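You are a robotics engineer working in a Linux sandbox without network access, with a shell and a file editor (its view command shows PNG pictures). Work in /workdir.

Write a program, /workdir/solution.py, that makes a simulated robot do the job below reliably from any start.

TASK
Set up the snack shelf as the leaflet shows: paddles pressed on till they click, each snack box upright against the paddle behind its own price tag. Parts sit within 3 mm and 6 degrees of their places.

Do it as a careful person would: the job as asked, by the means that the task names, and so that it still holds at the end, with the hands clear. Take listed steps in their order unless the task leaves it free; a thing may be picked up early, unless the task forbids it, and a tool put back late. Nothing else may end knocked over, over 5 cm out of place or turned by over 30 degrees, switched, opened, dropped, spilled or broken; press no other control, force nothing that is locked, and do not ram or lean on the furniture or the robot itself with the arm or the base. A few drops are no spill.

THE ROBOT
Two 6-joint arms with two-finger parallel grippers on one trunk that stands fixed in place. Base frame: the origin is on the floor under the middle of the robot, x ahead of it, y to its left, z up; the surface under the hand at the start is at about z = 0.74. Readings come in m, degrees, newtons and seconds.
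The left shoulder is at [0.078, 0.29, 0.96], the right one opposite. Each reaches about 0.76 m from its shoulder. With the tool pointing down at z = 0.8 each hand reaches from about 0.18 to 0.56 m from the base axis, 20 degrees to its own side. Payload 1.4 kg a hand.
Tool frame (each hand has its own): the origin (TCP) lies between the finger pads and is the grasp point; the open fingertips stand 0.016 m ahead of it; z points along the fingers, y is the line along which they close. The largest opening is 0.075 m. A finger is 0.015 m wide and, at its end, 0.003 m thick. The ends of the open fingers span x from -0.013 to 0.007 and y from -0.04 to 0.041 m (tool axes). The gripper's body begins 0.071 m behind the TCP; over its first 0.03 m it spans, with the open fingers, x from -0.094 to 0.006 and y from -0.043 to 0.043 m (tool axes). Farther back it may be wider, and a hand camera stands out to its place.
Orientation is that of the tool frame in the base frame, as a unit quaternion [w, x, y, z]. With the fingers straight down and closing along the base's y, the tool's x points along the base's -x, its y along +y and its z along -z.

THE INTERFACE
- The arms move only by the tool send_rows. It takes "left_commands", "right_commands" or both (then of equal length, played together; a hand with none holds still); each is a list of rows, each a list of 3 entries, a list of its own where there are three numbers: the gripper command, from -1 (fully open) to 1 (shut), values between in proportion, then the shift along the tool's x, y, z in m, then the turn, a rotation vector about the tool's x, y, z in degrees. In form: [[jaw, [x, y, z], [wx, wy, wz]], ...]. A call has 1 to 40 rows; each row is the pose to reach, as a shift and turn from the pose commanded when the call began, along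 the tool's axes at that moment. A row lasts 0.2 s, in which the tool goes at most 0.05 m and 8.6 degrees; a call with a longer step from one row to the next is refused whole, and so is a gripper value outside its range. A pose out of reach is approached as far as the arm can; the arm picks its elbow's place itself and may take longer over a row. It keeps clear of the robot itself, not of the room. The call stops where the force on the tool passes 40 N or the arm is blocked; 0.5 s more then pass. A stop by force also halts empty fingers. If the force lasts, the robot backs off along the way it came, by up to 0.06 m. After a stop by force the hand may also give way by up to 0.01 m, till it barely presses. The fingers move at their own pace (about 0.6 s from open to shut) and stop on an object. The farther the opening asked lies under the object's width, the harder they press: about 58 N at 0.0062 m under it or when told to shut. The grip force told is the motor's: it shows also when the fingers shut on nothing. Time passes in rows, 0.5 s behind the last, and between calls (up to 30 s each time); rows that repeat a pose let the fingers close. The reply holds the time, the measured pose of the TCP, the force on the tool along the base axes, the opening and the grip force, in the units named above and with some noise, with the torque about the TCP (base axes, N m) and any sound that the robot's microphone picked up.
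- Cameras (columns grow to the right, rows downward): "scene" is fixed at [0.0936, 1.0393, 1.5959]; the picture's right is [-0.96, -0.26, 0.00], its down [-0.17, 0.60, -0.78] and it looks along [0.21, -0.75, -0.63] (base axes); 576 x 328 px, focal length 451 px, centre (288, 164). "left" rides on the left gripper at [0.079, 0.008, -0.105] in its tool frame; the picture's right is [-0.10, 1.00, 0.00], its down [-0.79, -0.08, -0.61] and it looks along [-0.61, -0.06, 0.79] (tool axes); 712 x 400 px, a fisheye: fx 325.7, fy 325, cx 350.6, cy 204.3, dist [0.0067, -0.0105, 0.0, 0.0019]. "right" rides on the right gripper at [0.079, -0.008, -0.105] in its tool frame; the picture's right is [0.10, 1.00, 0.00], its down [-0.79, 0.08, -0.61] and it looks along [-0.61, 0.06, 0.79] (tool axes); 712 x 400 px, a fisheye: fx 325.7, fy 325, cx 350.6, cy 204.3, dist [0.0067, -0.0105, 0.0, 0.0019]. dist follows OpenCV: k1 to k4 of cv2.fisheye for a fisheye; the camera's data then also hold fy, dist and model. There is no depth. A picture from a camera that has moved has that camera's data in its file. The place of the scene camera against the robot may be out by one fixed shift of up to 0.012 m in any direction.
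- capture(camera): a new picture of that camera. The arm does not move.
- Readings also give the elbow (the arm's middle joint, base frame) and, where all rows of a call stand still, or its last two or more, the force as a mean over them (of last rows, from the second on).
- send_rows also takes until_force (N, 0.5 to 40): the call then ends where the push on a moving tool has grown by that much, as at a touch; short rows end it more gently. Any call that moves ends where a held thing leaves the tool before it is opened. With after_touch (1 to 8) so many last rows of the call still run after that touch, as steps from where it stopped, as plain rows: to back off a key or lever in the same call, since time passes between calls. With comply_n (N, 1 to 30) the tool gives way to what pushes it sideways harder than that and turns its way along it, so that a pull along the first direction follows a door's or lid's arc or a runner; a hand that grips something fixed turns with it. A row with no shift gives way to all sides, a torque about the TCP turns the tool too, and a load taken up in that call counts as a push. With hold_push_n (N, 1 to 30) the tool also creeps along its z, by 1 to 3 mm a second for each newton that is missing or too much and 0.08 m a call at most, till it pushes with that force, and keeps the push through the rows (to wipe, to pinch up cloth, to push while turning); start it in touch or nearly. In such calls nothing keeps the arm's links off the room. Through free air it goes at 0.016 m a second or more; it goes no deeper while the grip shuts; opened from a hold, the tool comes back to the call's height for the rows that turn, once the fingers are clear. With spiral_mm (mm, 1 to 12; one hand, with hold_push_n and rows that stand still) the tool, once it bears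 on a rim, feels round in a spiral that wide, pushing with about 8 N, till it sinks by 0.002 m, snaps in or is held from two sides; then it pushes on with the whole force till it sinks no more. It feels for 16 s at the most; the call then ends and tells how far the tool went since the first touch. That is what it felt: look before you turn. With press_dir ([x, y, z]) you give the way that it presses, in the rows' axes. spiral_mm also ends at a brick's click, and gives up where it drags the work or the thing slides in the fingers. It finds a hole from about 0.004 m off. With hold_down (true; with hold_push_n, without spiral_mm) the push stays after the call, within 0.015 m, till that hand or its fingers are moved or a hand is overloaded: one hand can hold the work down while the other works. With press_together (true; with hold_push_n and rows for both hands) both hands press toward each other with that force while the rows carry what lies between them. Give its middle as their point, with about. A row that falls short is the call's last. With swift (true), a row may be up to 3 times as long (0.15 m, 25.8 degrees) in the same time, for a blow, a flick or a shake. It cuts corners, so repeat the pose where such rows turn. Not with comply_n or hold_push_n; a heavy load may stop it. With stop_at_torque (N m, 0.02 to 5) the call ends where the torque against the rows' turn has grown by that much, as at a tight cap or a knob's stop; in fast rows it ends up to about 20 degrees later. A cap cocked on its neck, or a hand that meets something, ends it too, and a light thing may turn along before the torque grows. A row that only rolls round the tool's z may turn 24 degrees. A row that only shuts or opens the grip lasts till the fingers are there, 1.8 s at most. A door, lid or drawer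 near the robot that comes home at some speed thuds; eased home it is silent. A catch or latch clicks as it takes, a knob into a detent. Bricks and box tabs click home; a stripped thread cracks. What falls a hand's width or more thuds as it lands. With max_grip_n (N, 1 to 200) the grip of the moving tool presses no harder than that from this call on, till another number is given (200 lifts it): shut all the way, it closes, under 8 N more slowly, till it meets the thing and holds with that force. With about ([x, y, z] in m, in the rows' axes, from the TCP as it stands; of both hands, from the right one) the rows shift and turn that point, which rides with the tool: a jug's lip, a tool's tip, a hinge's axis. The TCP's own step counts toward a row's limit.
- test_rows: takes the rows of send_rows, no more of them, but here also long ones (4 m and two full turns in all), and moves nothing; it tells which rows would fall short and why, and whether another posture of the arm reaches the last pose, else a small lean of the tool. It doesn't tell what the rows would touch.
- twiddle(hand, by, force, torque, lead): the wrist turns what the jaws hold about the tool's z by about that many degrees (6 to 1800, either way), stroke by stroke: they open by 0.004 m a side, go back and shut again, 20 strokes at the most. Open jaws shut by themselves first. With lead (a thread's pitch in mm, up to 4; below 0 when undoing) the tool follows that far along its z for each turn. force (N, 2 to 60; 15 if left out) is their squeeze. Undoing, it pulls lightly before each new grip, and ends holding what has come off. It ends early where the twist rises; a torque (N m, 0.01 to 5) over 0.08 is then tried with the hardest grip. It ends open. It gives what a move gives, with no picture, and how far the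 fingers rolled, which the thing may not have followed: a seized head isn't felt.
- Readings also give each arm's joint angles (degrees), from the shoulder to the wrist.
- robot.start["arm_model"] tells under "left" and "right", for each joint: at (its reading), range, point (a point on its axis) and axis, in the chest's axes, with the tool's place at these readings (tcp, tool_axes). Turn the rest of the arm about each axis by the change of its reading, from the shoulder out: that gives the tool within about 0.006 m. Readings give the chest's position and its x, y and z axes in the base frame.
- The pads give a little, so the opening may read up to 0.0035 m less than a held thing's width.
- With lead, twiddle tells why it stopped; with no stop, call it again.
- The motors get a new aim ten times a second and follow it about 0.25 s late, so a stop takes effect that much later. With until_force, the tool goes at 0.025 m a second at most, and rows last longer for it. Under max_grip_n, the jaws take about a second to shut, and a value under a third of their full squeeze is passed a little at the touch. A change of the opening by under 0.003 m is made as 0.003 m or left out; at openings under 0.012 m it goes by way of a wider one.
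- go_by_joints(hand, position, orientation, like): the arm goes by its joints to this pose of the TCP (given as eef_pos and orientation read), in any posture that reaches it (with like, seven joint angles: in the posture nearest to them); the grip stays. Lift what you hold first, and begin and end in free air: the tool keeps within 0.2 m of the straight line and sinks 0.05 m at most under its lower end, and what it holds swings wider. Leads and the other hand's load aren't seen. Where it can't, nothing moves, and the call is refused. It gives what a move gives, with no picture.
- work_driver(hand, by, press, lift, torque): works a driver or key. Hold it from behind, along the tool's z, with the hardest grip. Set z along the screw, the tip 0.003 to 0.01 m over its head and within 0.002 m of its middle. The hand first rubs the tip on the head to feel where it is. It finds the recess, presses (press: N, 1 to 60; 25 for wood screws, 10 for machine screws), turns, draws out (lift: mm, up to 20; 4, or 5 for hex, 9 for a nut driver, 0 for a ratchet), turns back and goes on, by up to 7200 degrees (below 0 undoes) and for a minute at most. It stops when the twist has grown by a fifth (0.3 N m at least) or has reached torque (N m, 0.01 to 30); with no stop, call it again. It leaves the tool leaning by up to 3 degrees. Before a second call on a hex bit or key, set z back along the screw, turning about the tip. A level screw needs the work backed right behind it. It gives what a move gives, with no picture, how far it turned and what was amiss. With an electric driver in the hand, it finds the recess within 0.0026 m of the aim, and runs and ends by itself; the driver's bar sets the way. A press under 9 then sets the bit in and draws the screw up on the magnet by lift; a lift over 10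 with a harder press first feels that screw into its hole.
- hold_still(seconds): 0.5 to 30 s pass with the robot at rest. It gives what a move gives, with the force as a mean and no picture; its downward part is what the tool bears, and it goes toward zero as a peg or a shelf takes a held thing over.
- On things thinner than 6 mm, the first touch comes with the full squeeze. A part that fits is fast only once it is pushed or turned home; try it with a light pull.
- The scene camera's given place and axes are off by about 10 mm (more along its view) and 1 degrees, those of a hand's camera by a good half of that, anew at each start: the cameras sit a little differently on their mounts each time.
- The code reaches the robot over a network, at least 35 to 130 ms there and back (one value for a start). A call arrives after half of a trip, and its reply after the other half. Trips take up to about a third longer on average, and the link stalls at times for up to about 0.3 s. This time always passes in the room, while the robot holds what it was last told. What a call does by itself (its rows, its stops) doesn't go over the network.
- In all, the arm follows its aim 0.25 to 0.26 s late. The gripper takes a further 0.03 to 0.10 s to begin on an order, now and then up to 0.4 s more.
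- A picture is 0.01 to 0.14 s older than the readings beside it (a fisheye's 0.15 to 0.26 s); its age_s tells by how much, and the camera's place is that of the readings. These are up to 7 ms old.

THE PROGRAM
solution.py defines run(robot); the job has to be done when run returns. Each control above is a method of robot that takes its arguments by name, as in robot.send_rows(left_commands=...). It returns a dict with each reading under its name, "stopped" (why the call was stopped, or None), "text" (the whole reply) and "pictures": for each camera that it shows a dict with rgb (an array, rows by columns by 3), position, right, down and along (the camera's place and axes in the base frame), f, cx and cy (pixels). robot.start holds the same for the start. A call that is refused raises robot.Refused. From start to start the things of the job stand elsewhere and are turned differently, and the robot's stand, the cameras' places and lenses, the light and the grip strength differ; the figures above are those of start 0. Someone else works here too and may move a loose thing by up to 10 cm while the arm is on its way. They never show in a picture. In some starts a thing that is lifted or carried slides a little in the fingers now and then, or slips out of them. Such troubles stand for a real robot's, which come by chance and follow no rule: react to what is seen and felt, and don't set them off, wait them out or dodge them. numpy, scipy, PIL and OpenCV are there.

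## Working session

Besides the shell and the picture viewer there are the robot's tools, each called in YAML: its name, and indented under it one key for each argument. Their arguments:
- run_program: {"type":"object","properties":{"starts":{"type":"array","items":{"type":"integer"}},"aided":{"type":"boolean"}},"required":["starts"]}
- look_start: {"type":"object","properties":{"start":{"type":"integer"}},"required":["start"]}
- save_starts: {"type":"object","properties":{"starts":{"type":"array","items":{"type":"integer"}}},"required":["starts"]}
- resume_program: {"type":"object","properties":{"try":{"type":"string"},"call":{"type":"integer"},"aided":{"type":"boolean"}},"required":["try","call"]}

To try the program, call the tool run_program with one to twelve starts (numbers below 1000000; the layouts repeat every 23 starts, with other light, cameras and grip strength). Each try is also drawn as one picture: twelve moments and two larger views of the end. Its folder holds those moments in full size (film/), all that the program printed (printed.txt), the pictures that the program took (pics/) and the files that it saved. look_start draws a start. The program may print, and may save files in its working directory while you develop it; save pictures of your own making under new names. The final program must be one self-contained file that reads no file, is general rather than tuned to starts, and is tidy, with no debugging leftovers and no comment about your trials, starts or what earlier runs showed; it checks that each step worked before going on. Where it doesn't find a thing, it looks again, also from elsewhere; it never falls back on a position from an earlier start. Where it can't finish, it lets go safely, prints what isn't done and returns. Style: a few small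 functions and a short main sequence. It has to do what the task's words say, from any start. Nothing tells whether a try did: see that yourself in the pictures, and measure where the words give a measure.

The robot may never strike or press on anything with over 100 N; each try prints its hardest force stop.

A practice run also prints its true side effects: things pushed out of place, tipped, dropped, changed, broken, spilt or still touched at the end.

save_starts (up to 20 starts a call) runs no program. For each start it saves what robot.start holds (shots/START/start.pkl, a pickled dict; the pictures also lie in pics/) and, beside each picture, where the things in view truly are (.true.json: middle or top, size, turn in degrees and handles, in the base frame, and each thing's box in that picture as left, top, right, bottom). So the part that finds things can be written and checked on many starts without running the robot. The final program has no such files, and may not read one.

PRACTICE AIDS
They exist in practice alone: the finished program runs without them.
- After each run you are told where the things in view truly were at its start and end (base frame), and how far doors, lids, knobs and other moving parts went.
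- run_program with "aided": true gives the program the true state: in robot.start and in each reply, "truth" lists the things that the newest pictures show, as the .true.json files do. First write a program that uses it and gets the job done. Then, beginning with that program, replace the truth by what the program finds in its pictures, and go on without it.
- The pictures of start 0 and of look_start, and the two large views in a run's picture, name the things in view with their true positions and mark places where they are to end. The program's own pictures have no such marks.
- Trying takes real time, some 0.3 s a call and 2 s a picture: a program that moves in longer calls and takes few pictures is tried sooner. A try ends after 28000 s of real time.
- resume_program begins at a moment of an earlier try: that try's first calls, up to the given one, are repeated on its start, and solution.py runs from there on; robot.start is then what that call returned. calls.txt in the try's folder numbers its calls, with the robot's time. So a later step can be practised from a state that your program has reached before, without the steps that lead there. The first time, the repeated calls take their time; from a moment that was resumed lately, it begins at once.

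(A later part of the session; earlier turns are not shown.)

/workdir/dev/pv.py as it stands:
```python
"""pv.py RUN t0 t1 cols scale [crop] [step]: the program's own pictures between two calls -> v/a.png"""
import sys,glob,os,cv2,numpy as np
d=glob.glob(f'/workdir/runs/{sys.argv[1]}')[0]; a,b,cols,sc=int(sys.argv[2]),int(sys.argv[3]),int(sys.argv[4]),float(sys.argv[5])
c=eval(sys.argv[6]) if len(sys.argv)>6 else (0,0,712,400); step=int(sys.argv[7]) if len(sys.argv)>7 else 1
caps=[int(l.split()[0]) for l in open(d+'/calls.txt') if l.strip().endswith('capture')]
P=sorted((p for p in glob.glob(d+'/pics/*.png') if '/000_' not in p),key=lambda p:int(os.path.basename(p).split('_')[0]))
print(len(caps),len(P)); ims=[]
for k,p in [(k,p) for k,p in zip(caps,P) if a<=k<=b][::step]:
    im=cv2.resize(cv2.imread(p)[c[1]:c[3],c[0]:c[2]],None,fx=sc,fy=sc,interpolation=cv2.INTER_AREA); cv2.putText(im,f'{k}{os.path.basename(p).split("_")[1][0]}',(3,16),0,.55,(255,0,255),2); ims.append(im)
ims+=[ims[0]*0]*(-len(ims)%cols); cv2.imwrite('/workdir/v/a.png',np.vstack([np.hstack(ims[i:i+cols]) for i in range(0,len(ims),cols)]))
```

View /workdir/v/a.png

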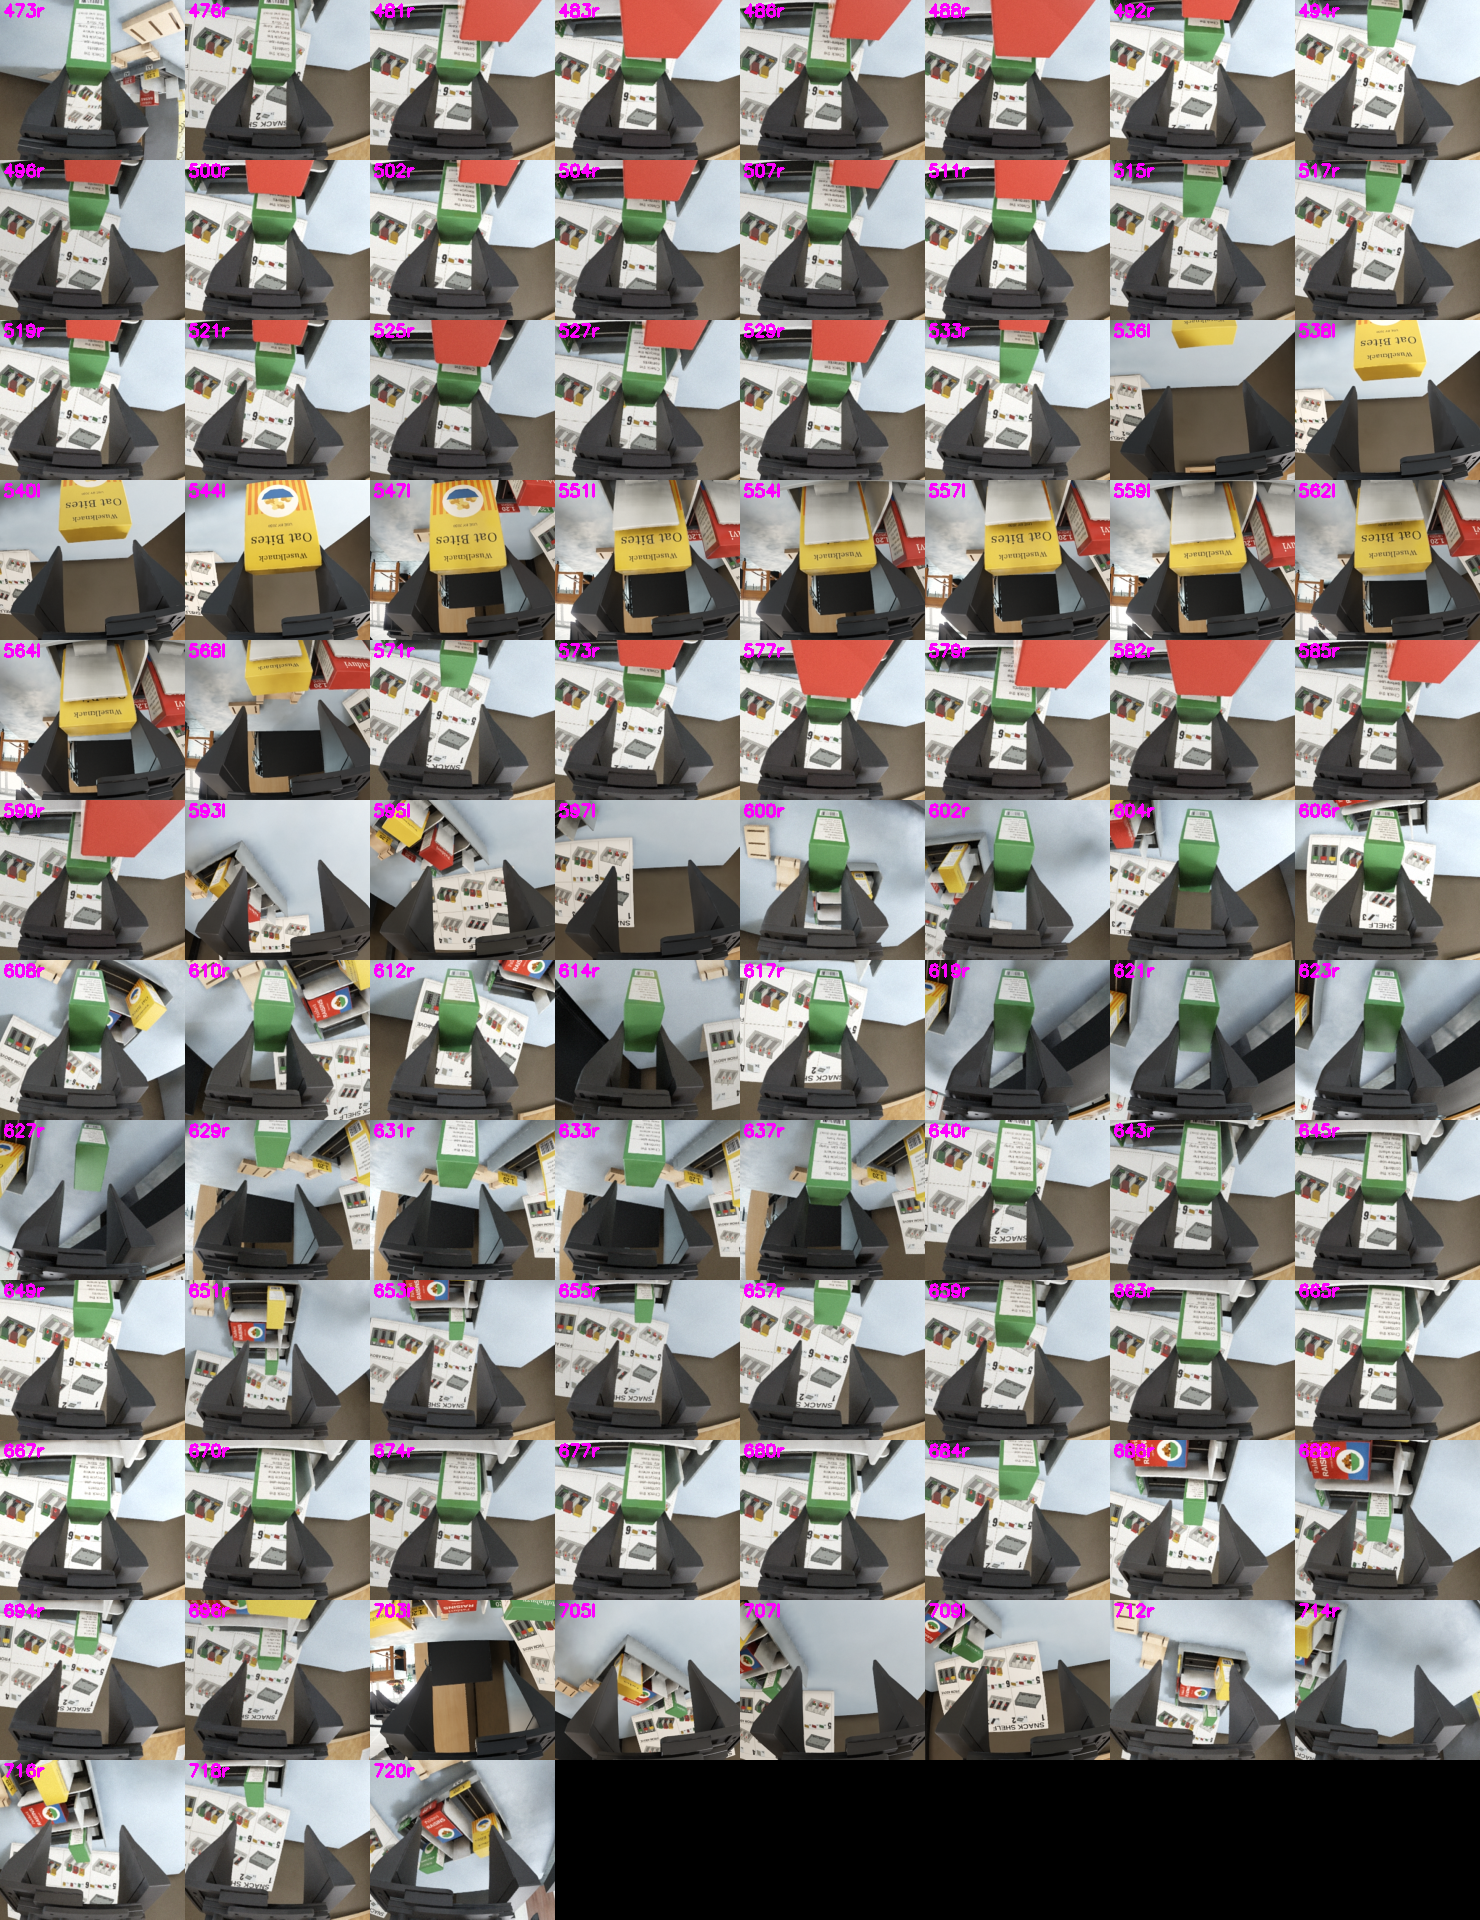

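```bash
cd /workdir; awk '{print $1,$2}' runs/053_start218/calls.txt | awk 'NR%60==0' | tr '\n' ';'; dev/py pv.py 053_start218 44 330 9 .42 "(140,20,580,400)"
```

```text
60 115.5;120 270.2;180 426.2;240 588.6;300 733.6;360 922.0;420 1097.3;480 1229.0;540 1406.5;600 1562.2;660 1700.9;720 1850.8;780 2016.0;840 2211.2;900 2394.3;960 2570.2;1020 2748.6;1080 2915.9;1140 3107.3;1200 3300.7;1260 3469.4;1320 3608.9;1380 3712.1;1440 3800.0;484 484
```

View /workdir/v/a.png

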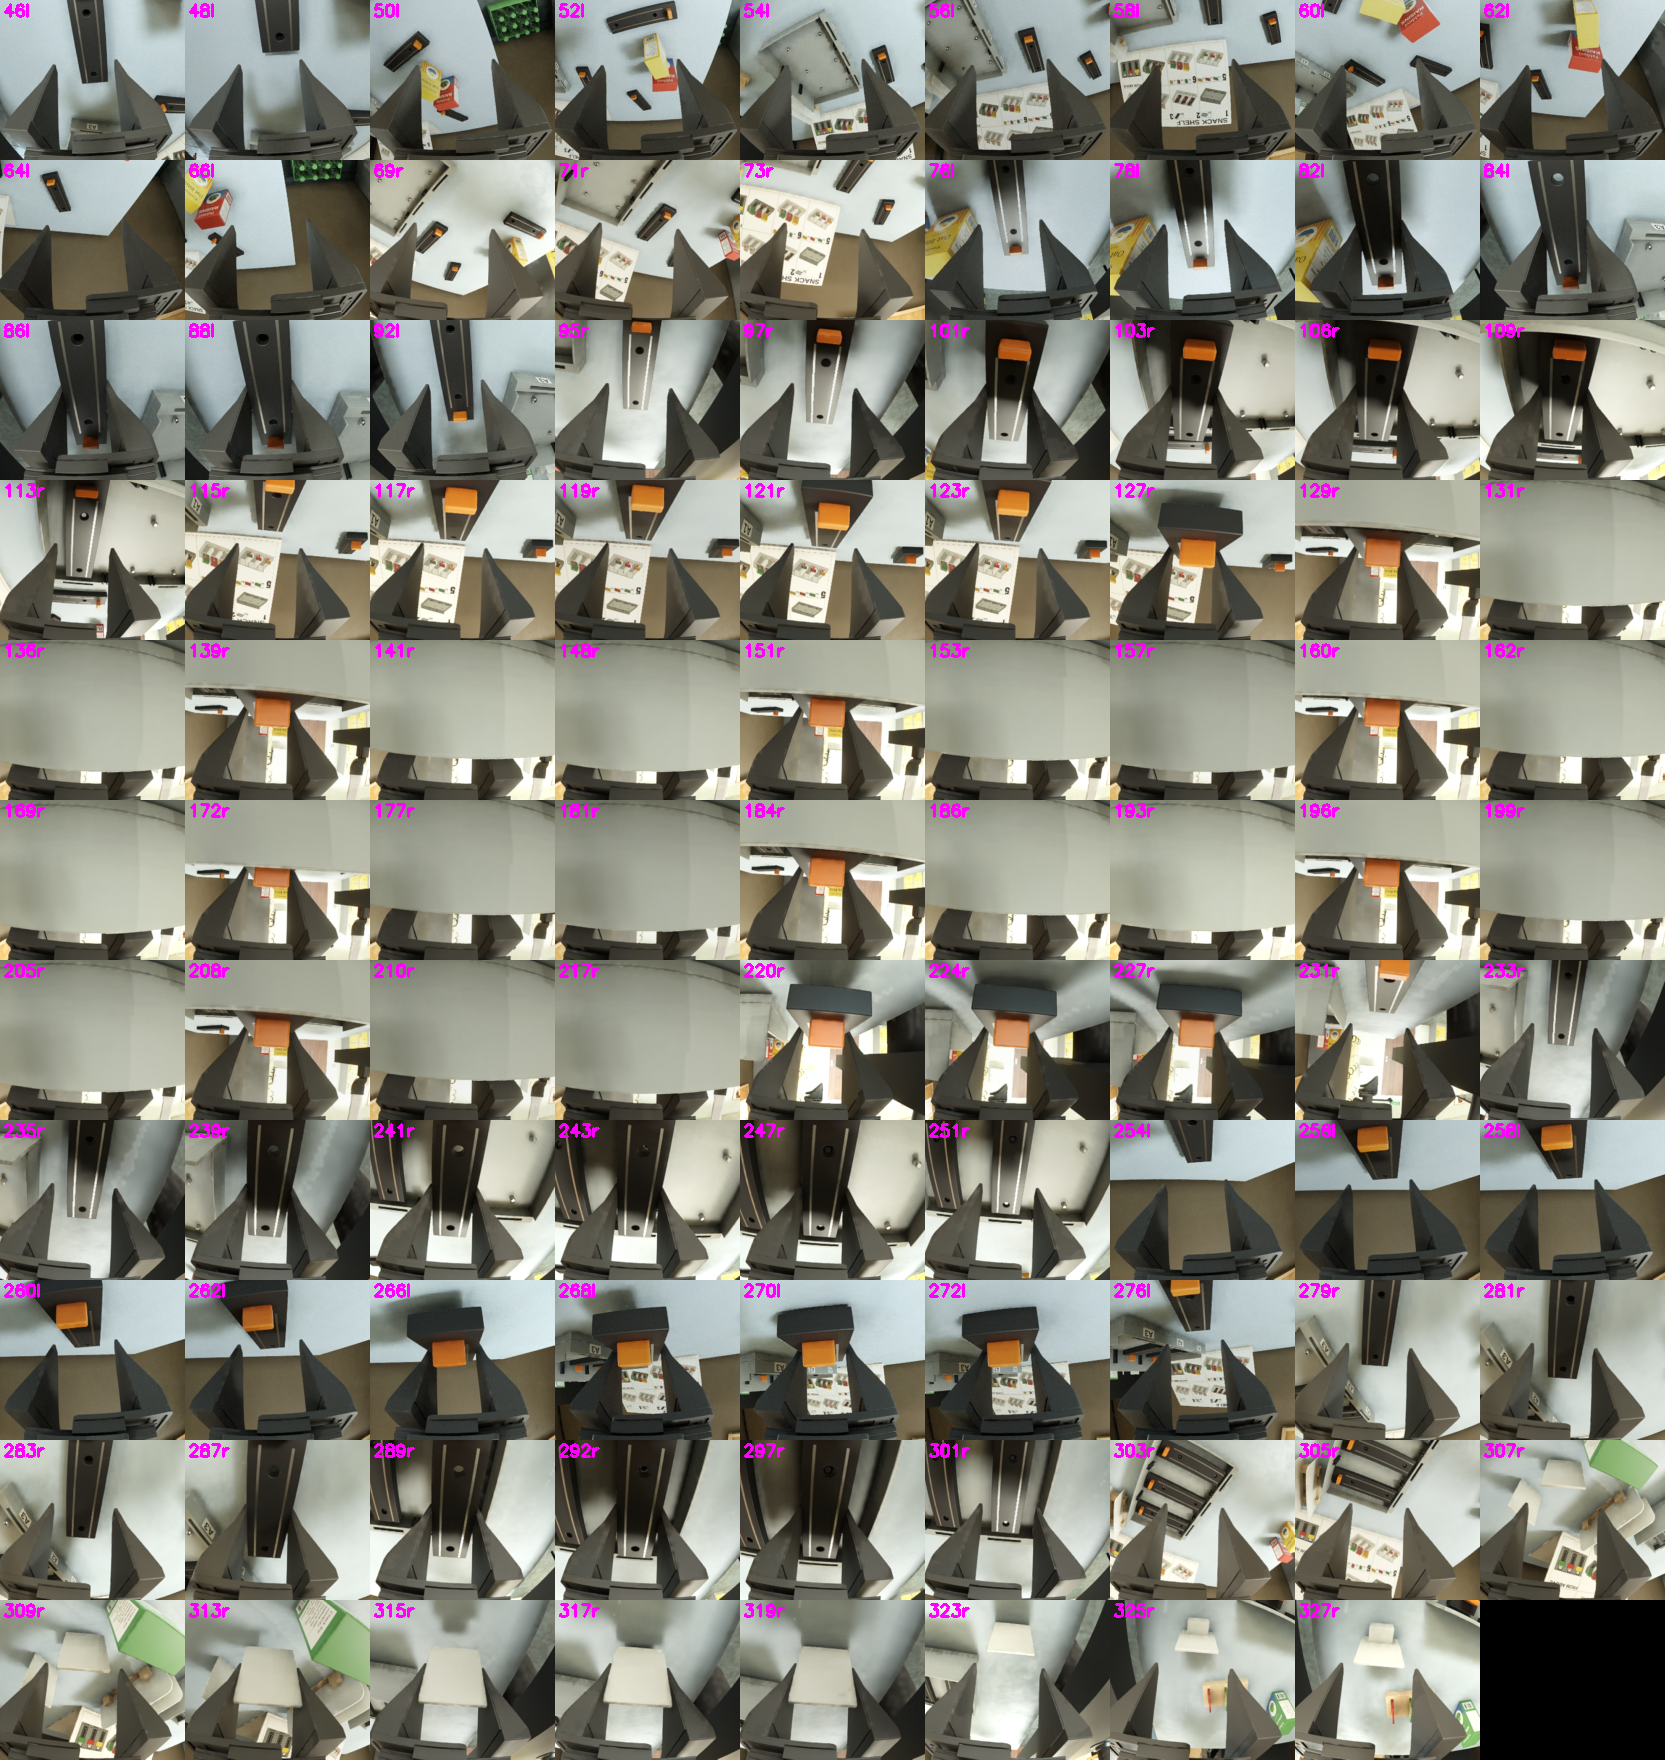

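```bash
cd /workdir; dev/py pv.py 053_start218 330 760 10 .4 "(140,20,580,400)"
```

```text
484 484
```

View /workdir/v/a.png

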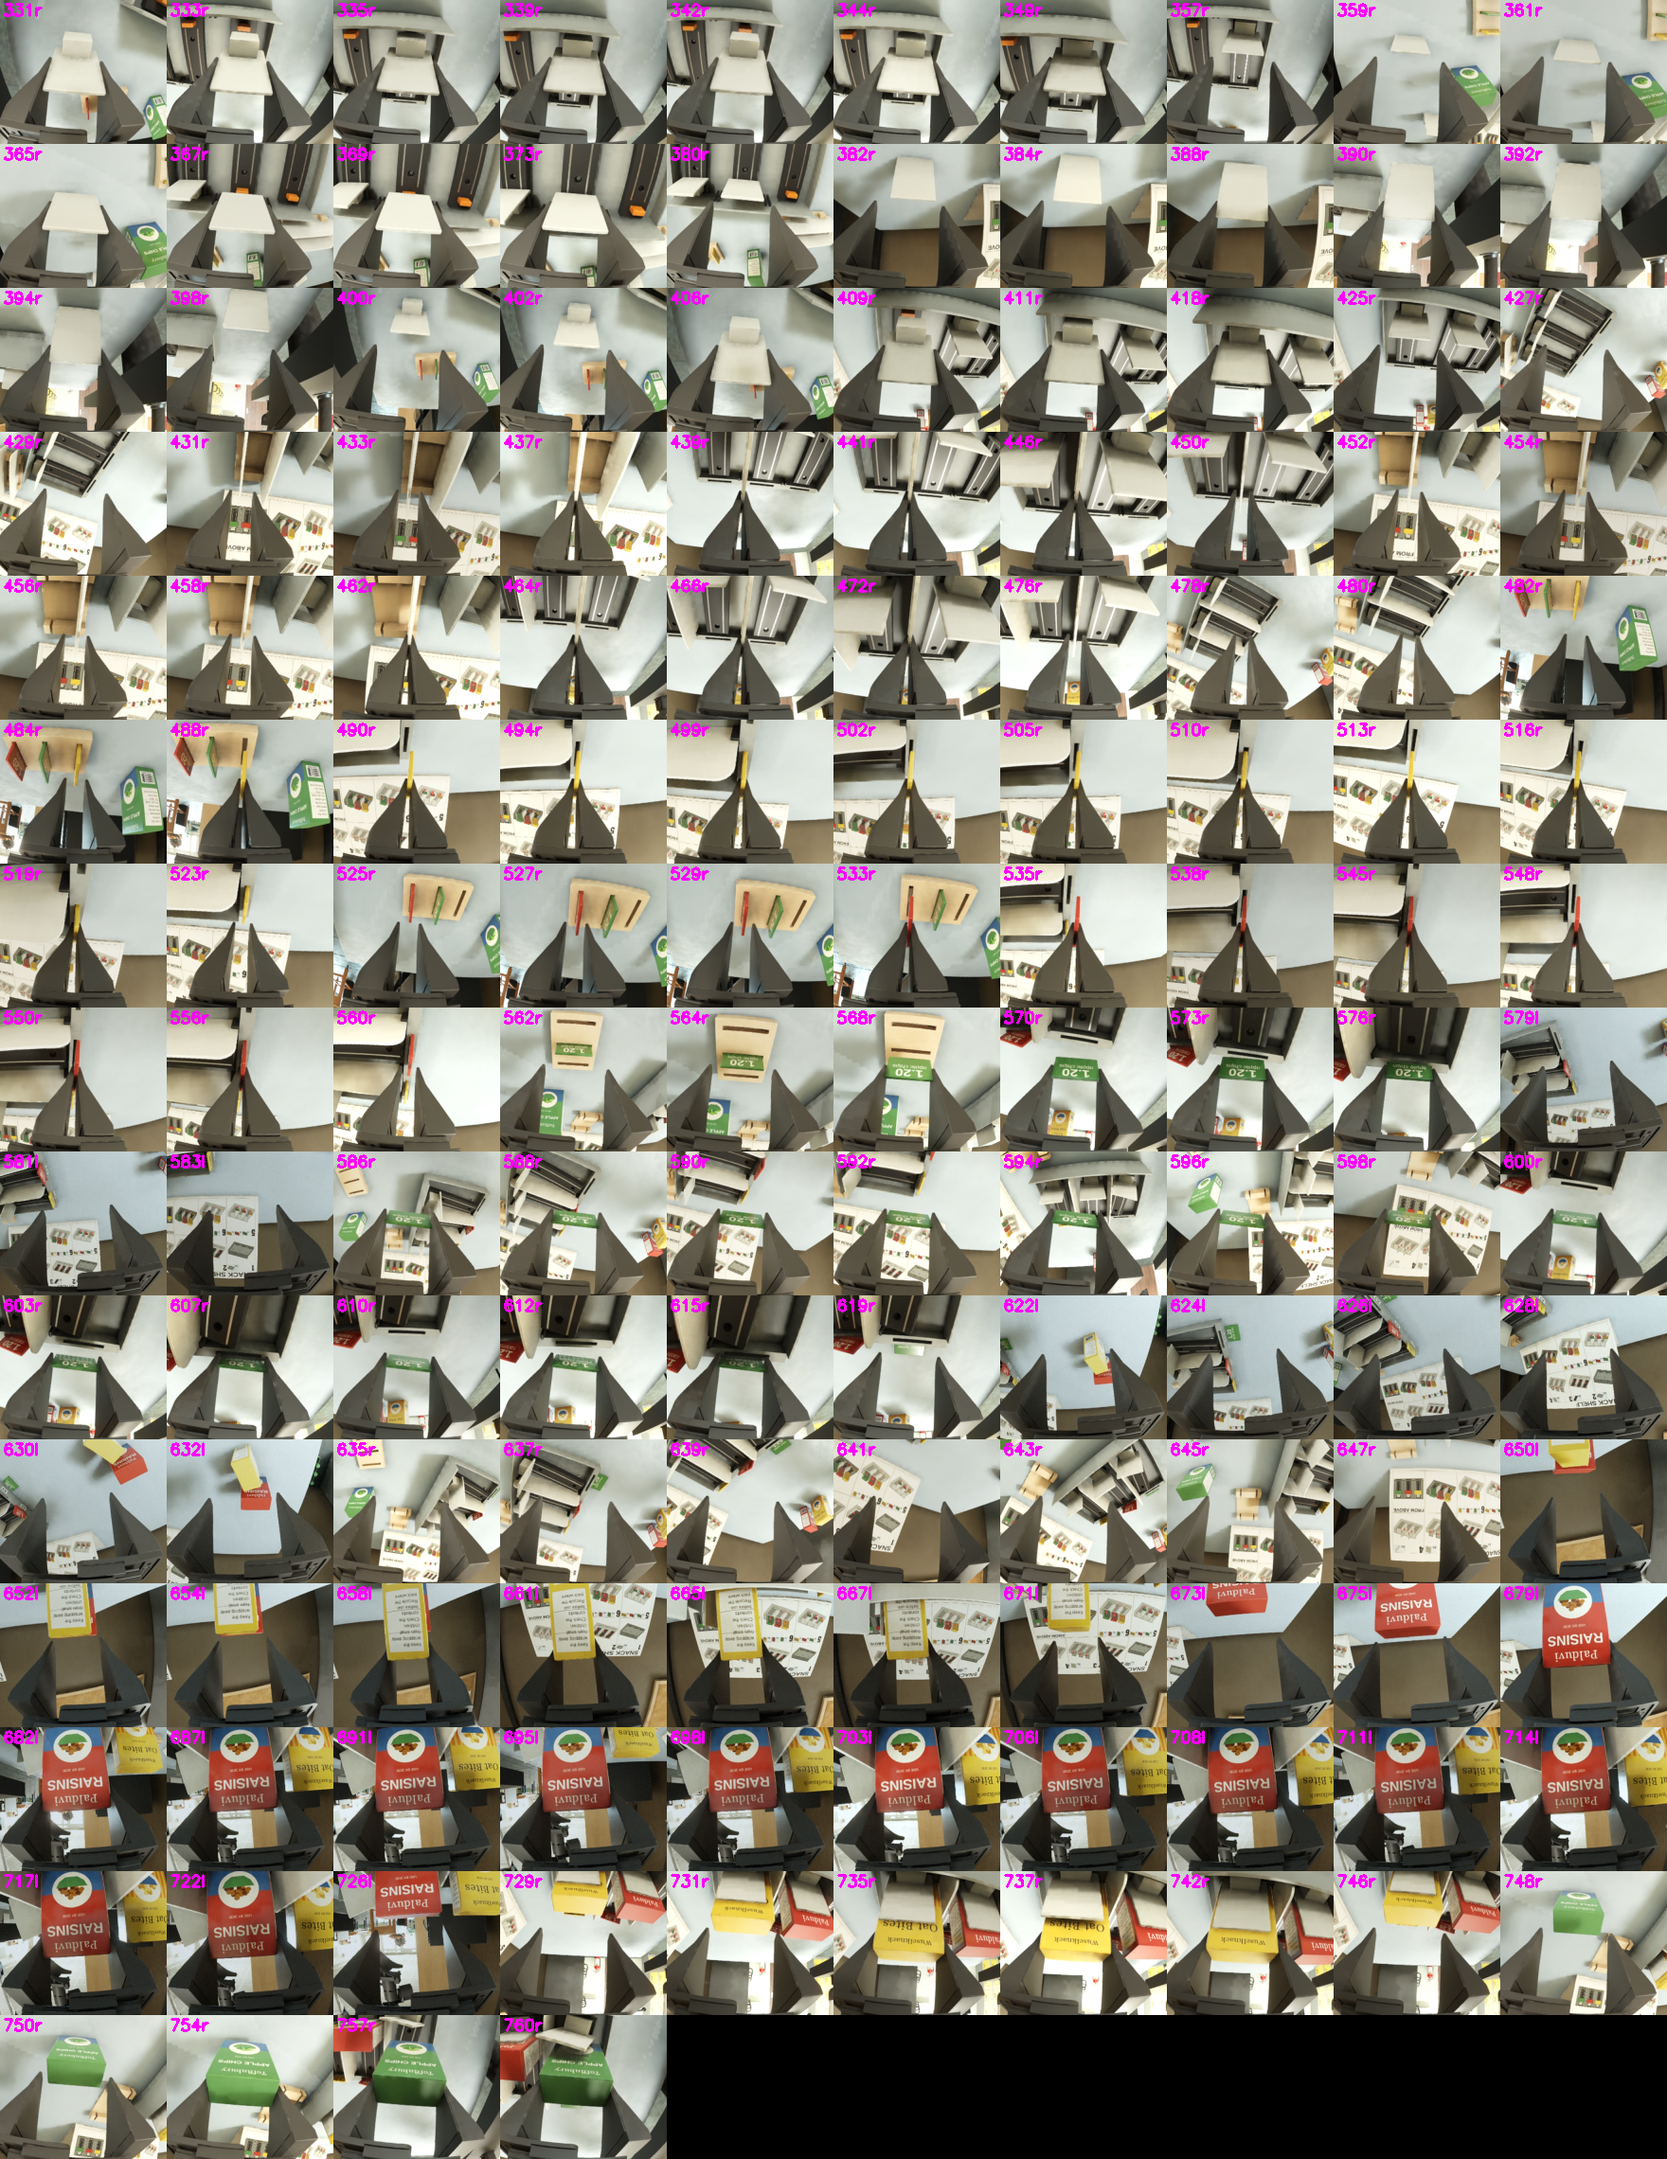

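```bash
cd /workdir; dev/py pv.py 053_start218 533 620 5 1.1 "(190,30,510,270)"; sed -n '533,620p' runs/053_start218/calls.txt | awk '{printf "%s:%s%s ", $1,$2,substr($4,1,1)}'
```

```text
484 484
533:1386.9c 534:1392.9s 535:1393.2c 536:1396.2s 537:1399.0s 538:1399.1c 539:1403.1s 540:1406.5s 541:1415.1s 542:1417.3s 543:1426.0s 544:1428.0s 545:1428.1c 546:1431.7s 547:1435.1s 548:1435.2c 549:1438.5s 550:1438.7c 551:1441.8s 552:1450.4s 553:1451.2s 554:1459.8s 555:1462.8s 556:1462.9c 557:1464.2s 558:1465.6s 559:1468.1s 560:1468.2c 561:1474.4s 562:1474.5c 563:1479.2s 564:1479.3c 565:1482.1s 566:1484.8s 567:1488.4s 568:1488.5c 569:1495.0s 570:1495.2c 571:1498.4s 572:1501.4s 573:1501.5c 574:1510.4s 575:1511.5s 576:1511.6c 577:1516.5s 578:1520.2s 579:1520.3c 580:1522.3s 581:1522.4c 582:1525.0s 583:1525.1c 584:1529.5s 585:1532.2s 586:1532.3c 587:1535.1s 588:1535.2c 589:1537.2s 590:1537.3c 591:1539.9s 592:1540.0c 593:1543.4s 594:1543.5c 595:1547.4s 596:1547.5c 597:1549.9s 598:1550.0c 599:1562.1s 600:1562.2c 601:1566.6s 602:1569.6s 603:1569.7c 604:1574.6s 605:1583.2s 606:1584.2s 607:1584.3c 608:1589.1s 609:1592.8s 610:1592.9c 611:1597.3s 612:1597.4c 613:1602.3s 614:1610.5s 615:1610.6c 616:1613.1s 617:1614.5s 618:1617.7s 619:1617.8c 620:1624.0s 
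```

View /workdir/v/a.png

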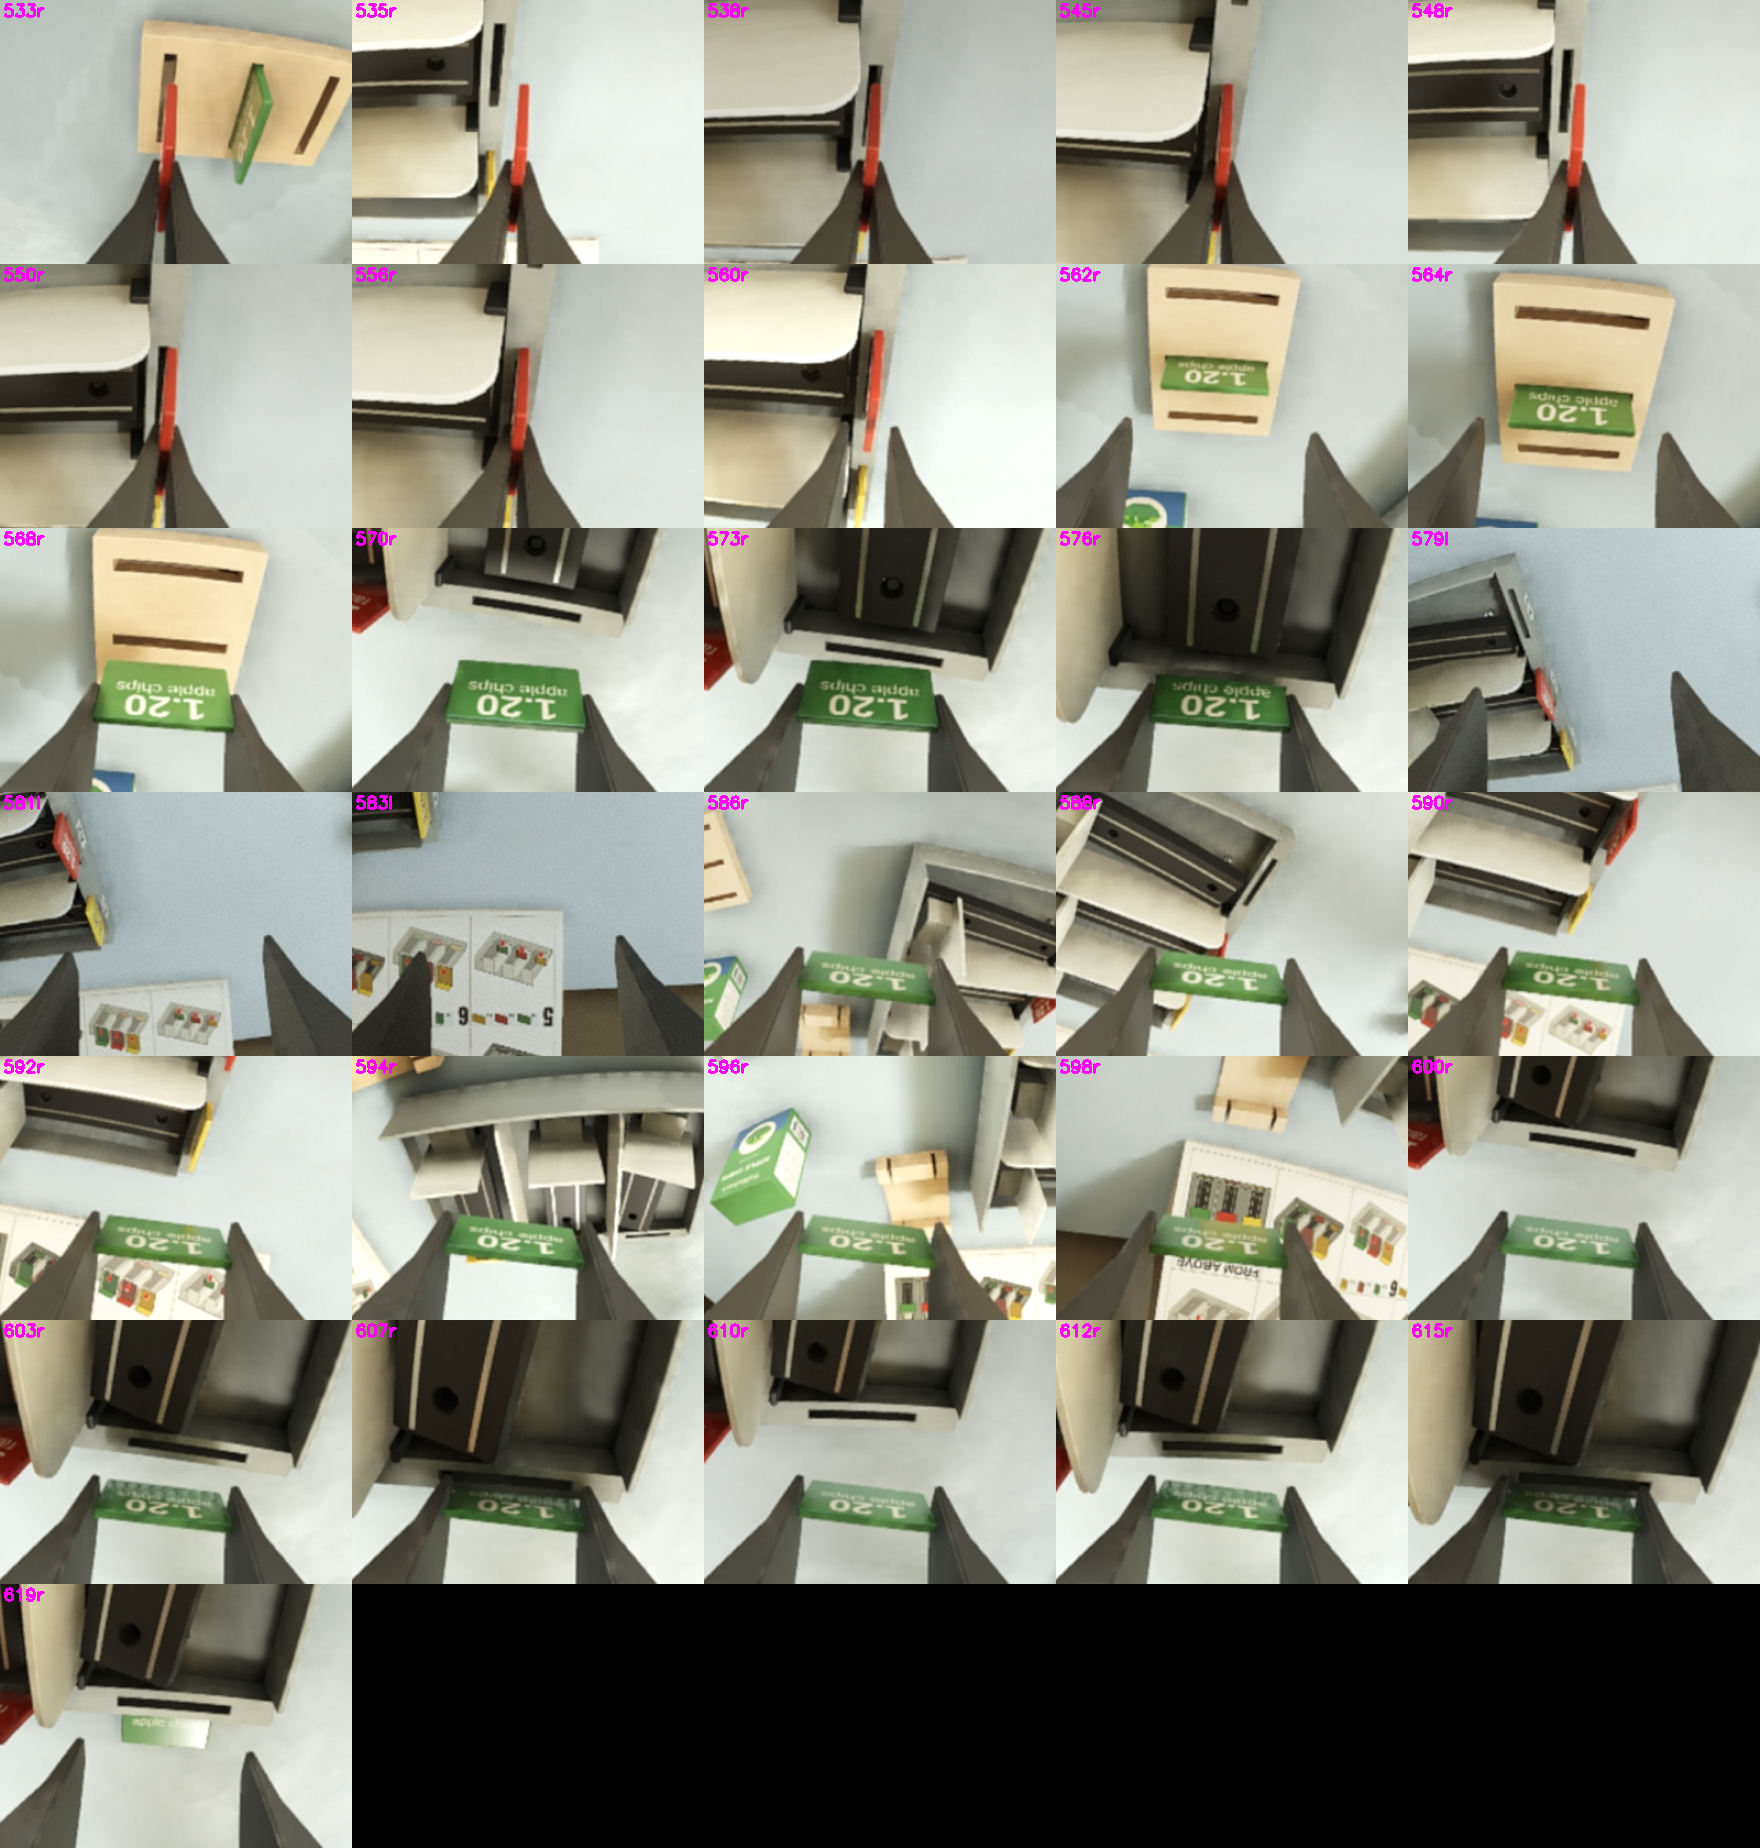

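save_starts:
  starts: [218,219]

```text
shots/218: start.pkl, pics/000_scene.true.json, pics/000_right.true.json, pics/000_left.true.json
shots/219: start.pkl, pics/000_scene.true.json, pics/000_right.true.json, pics/000_left.true.json
```

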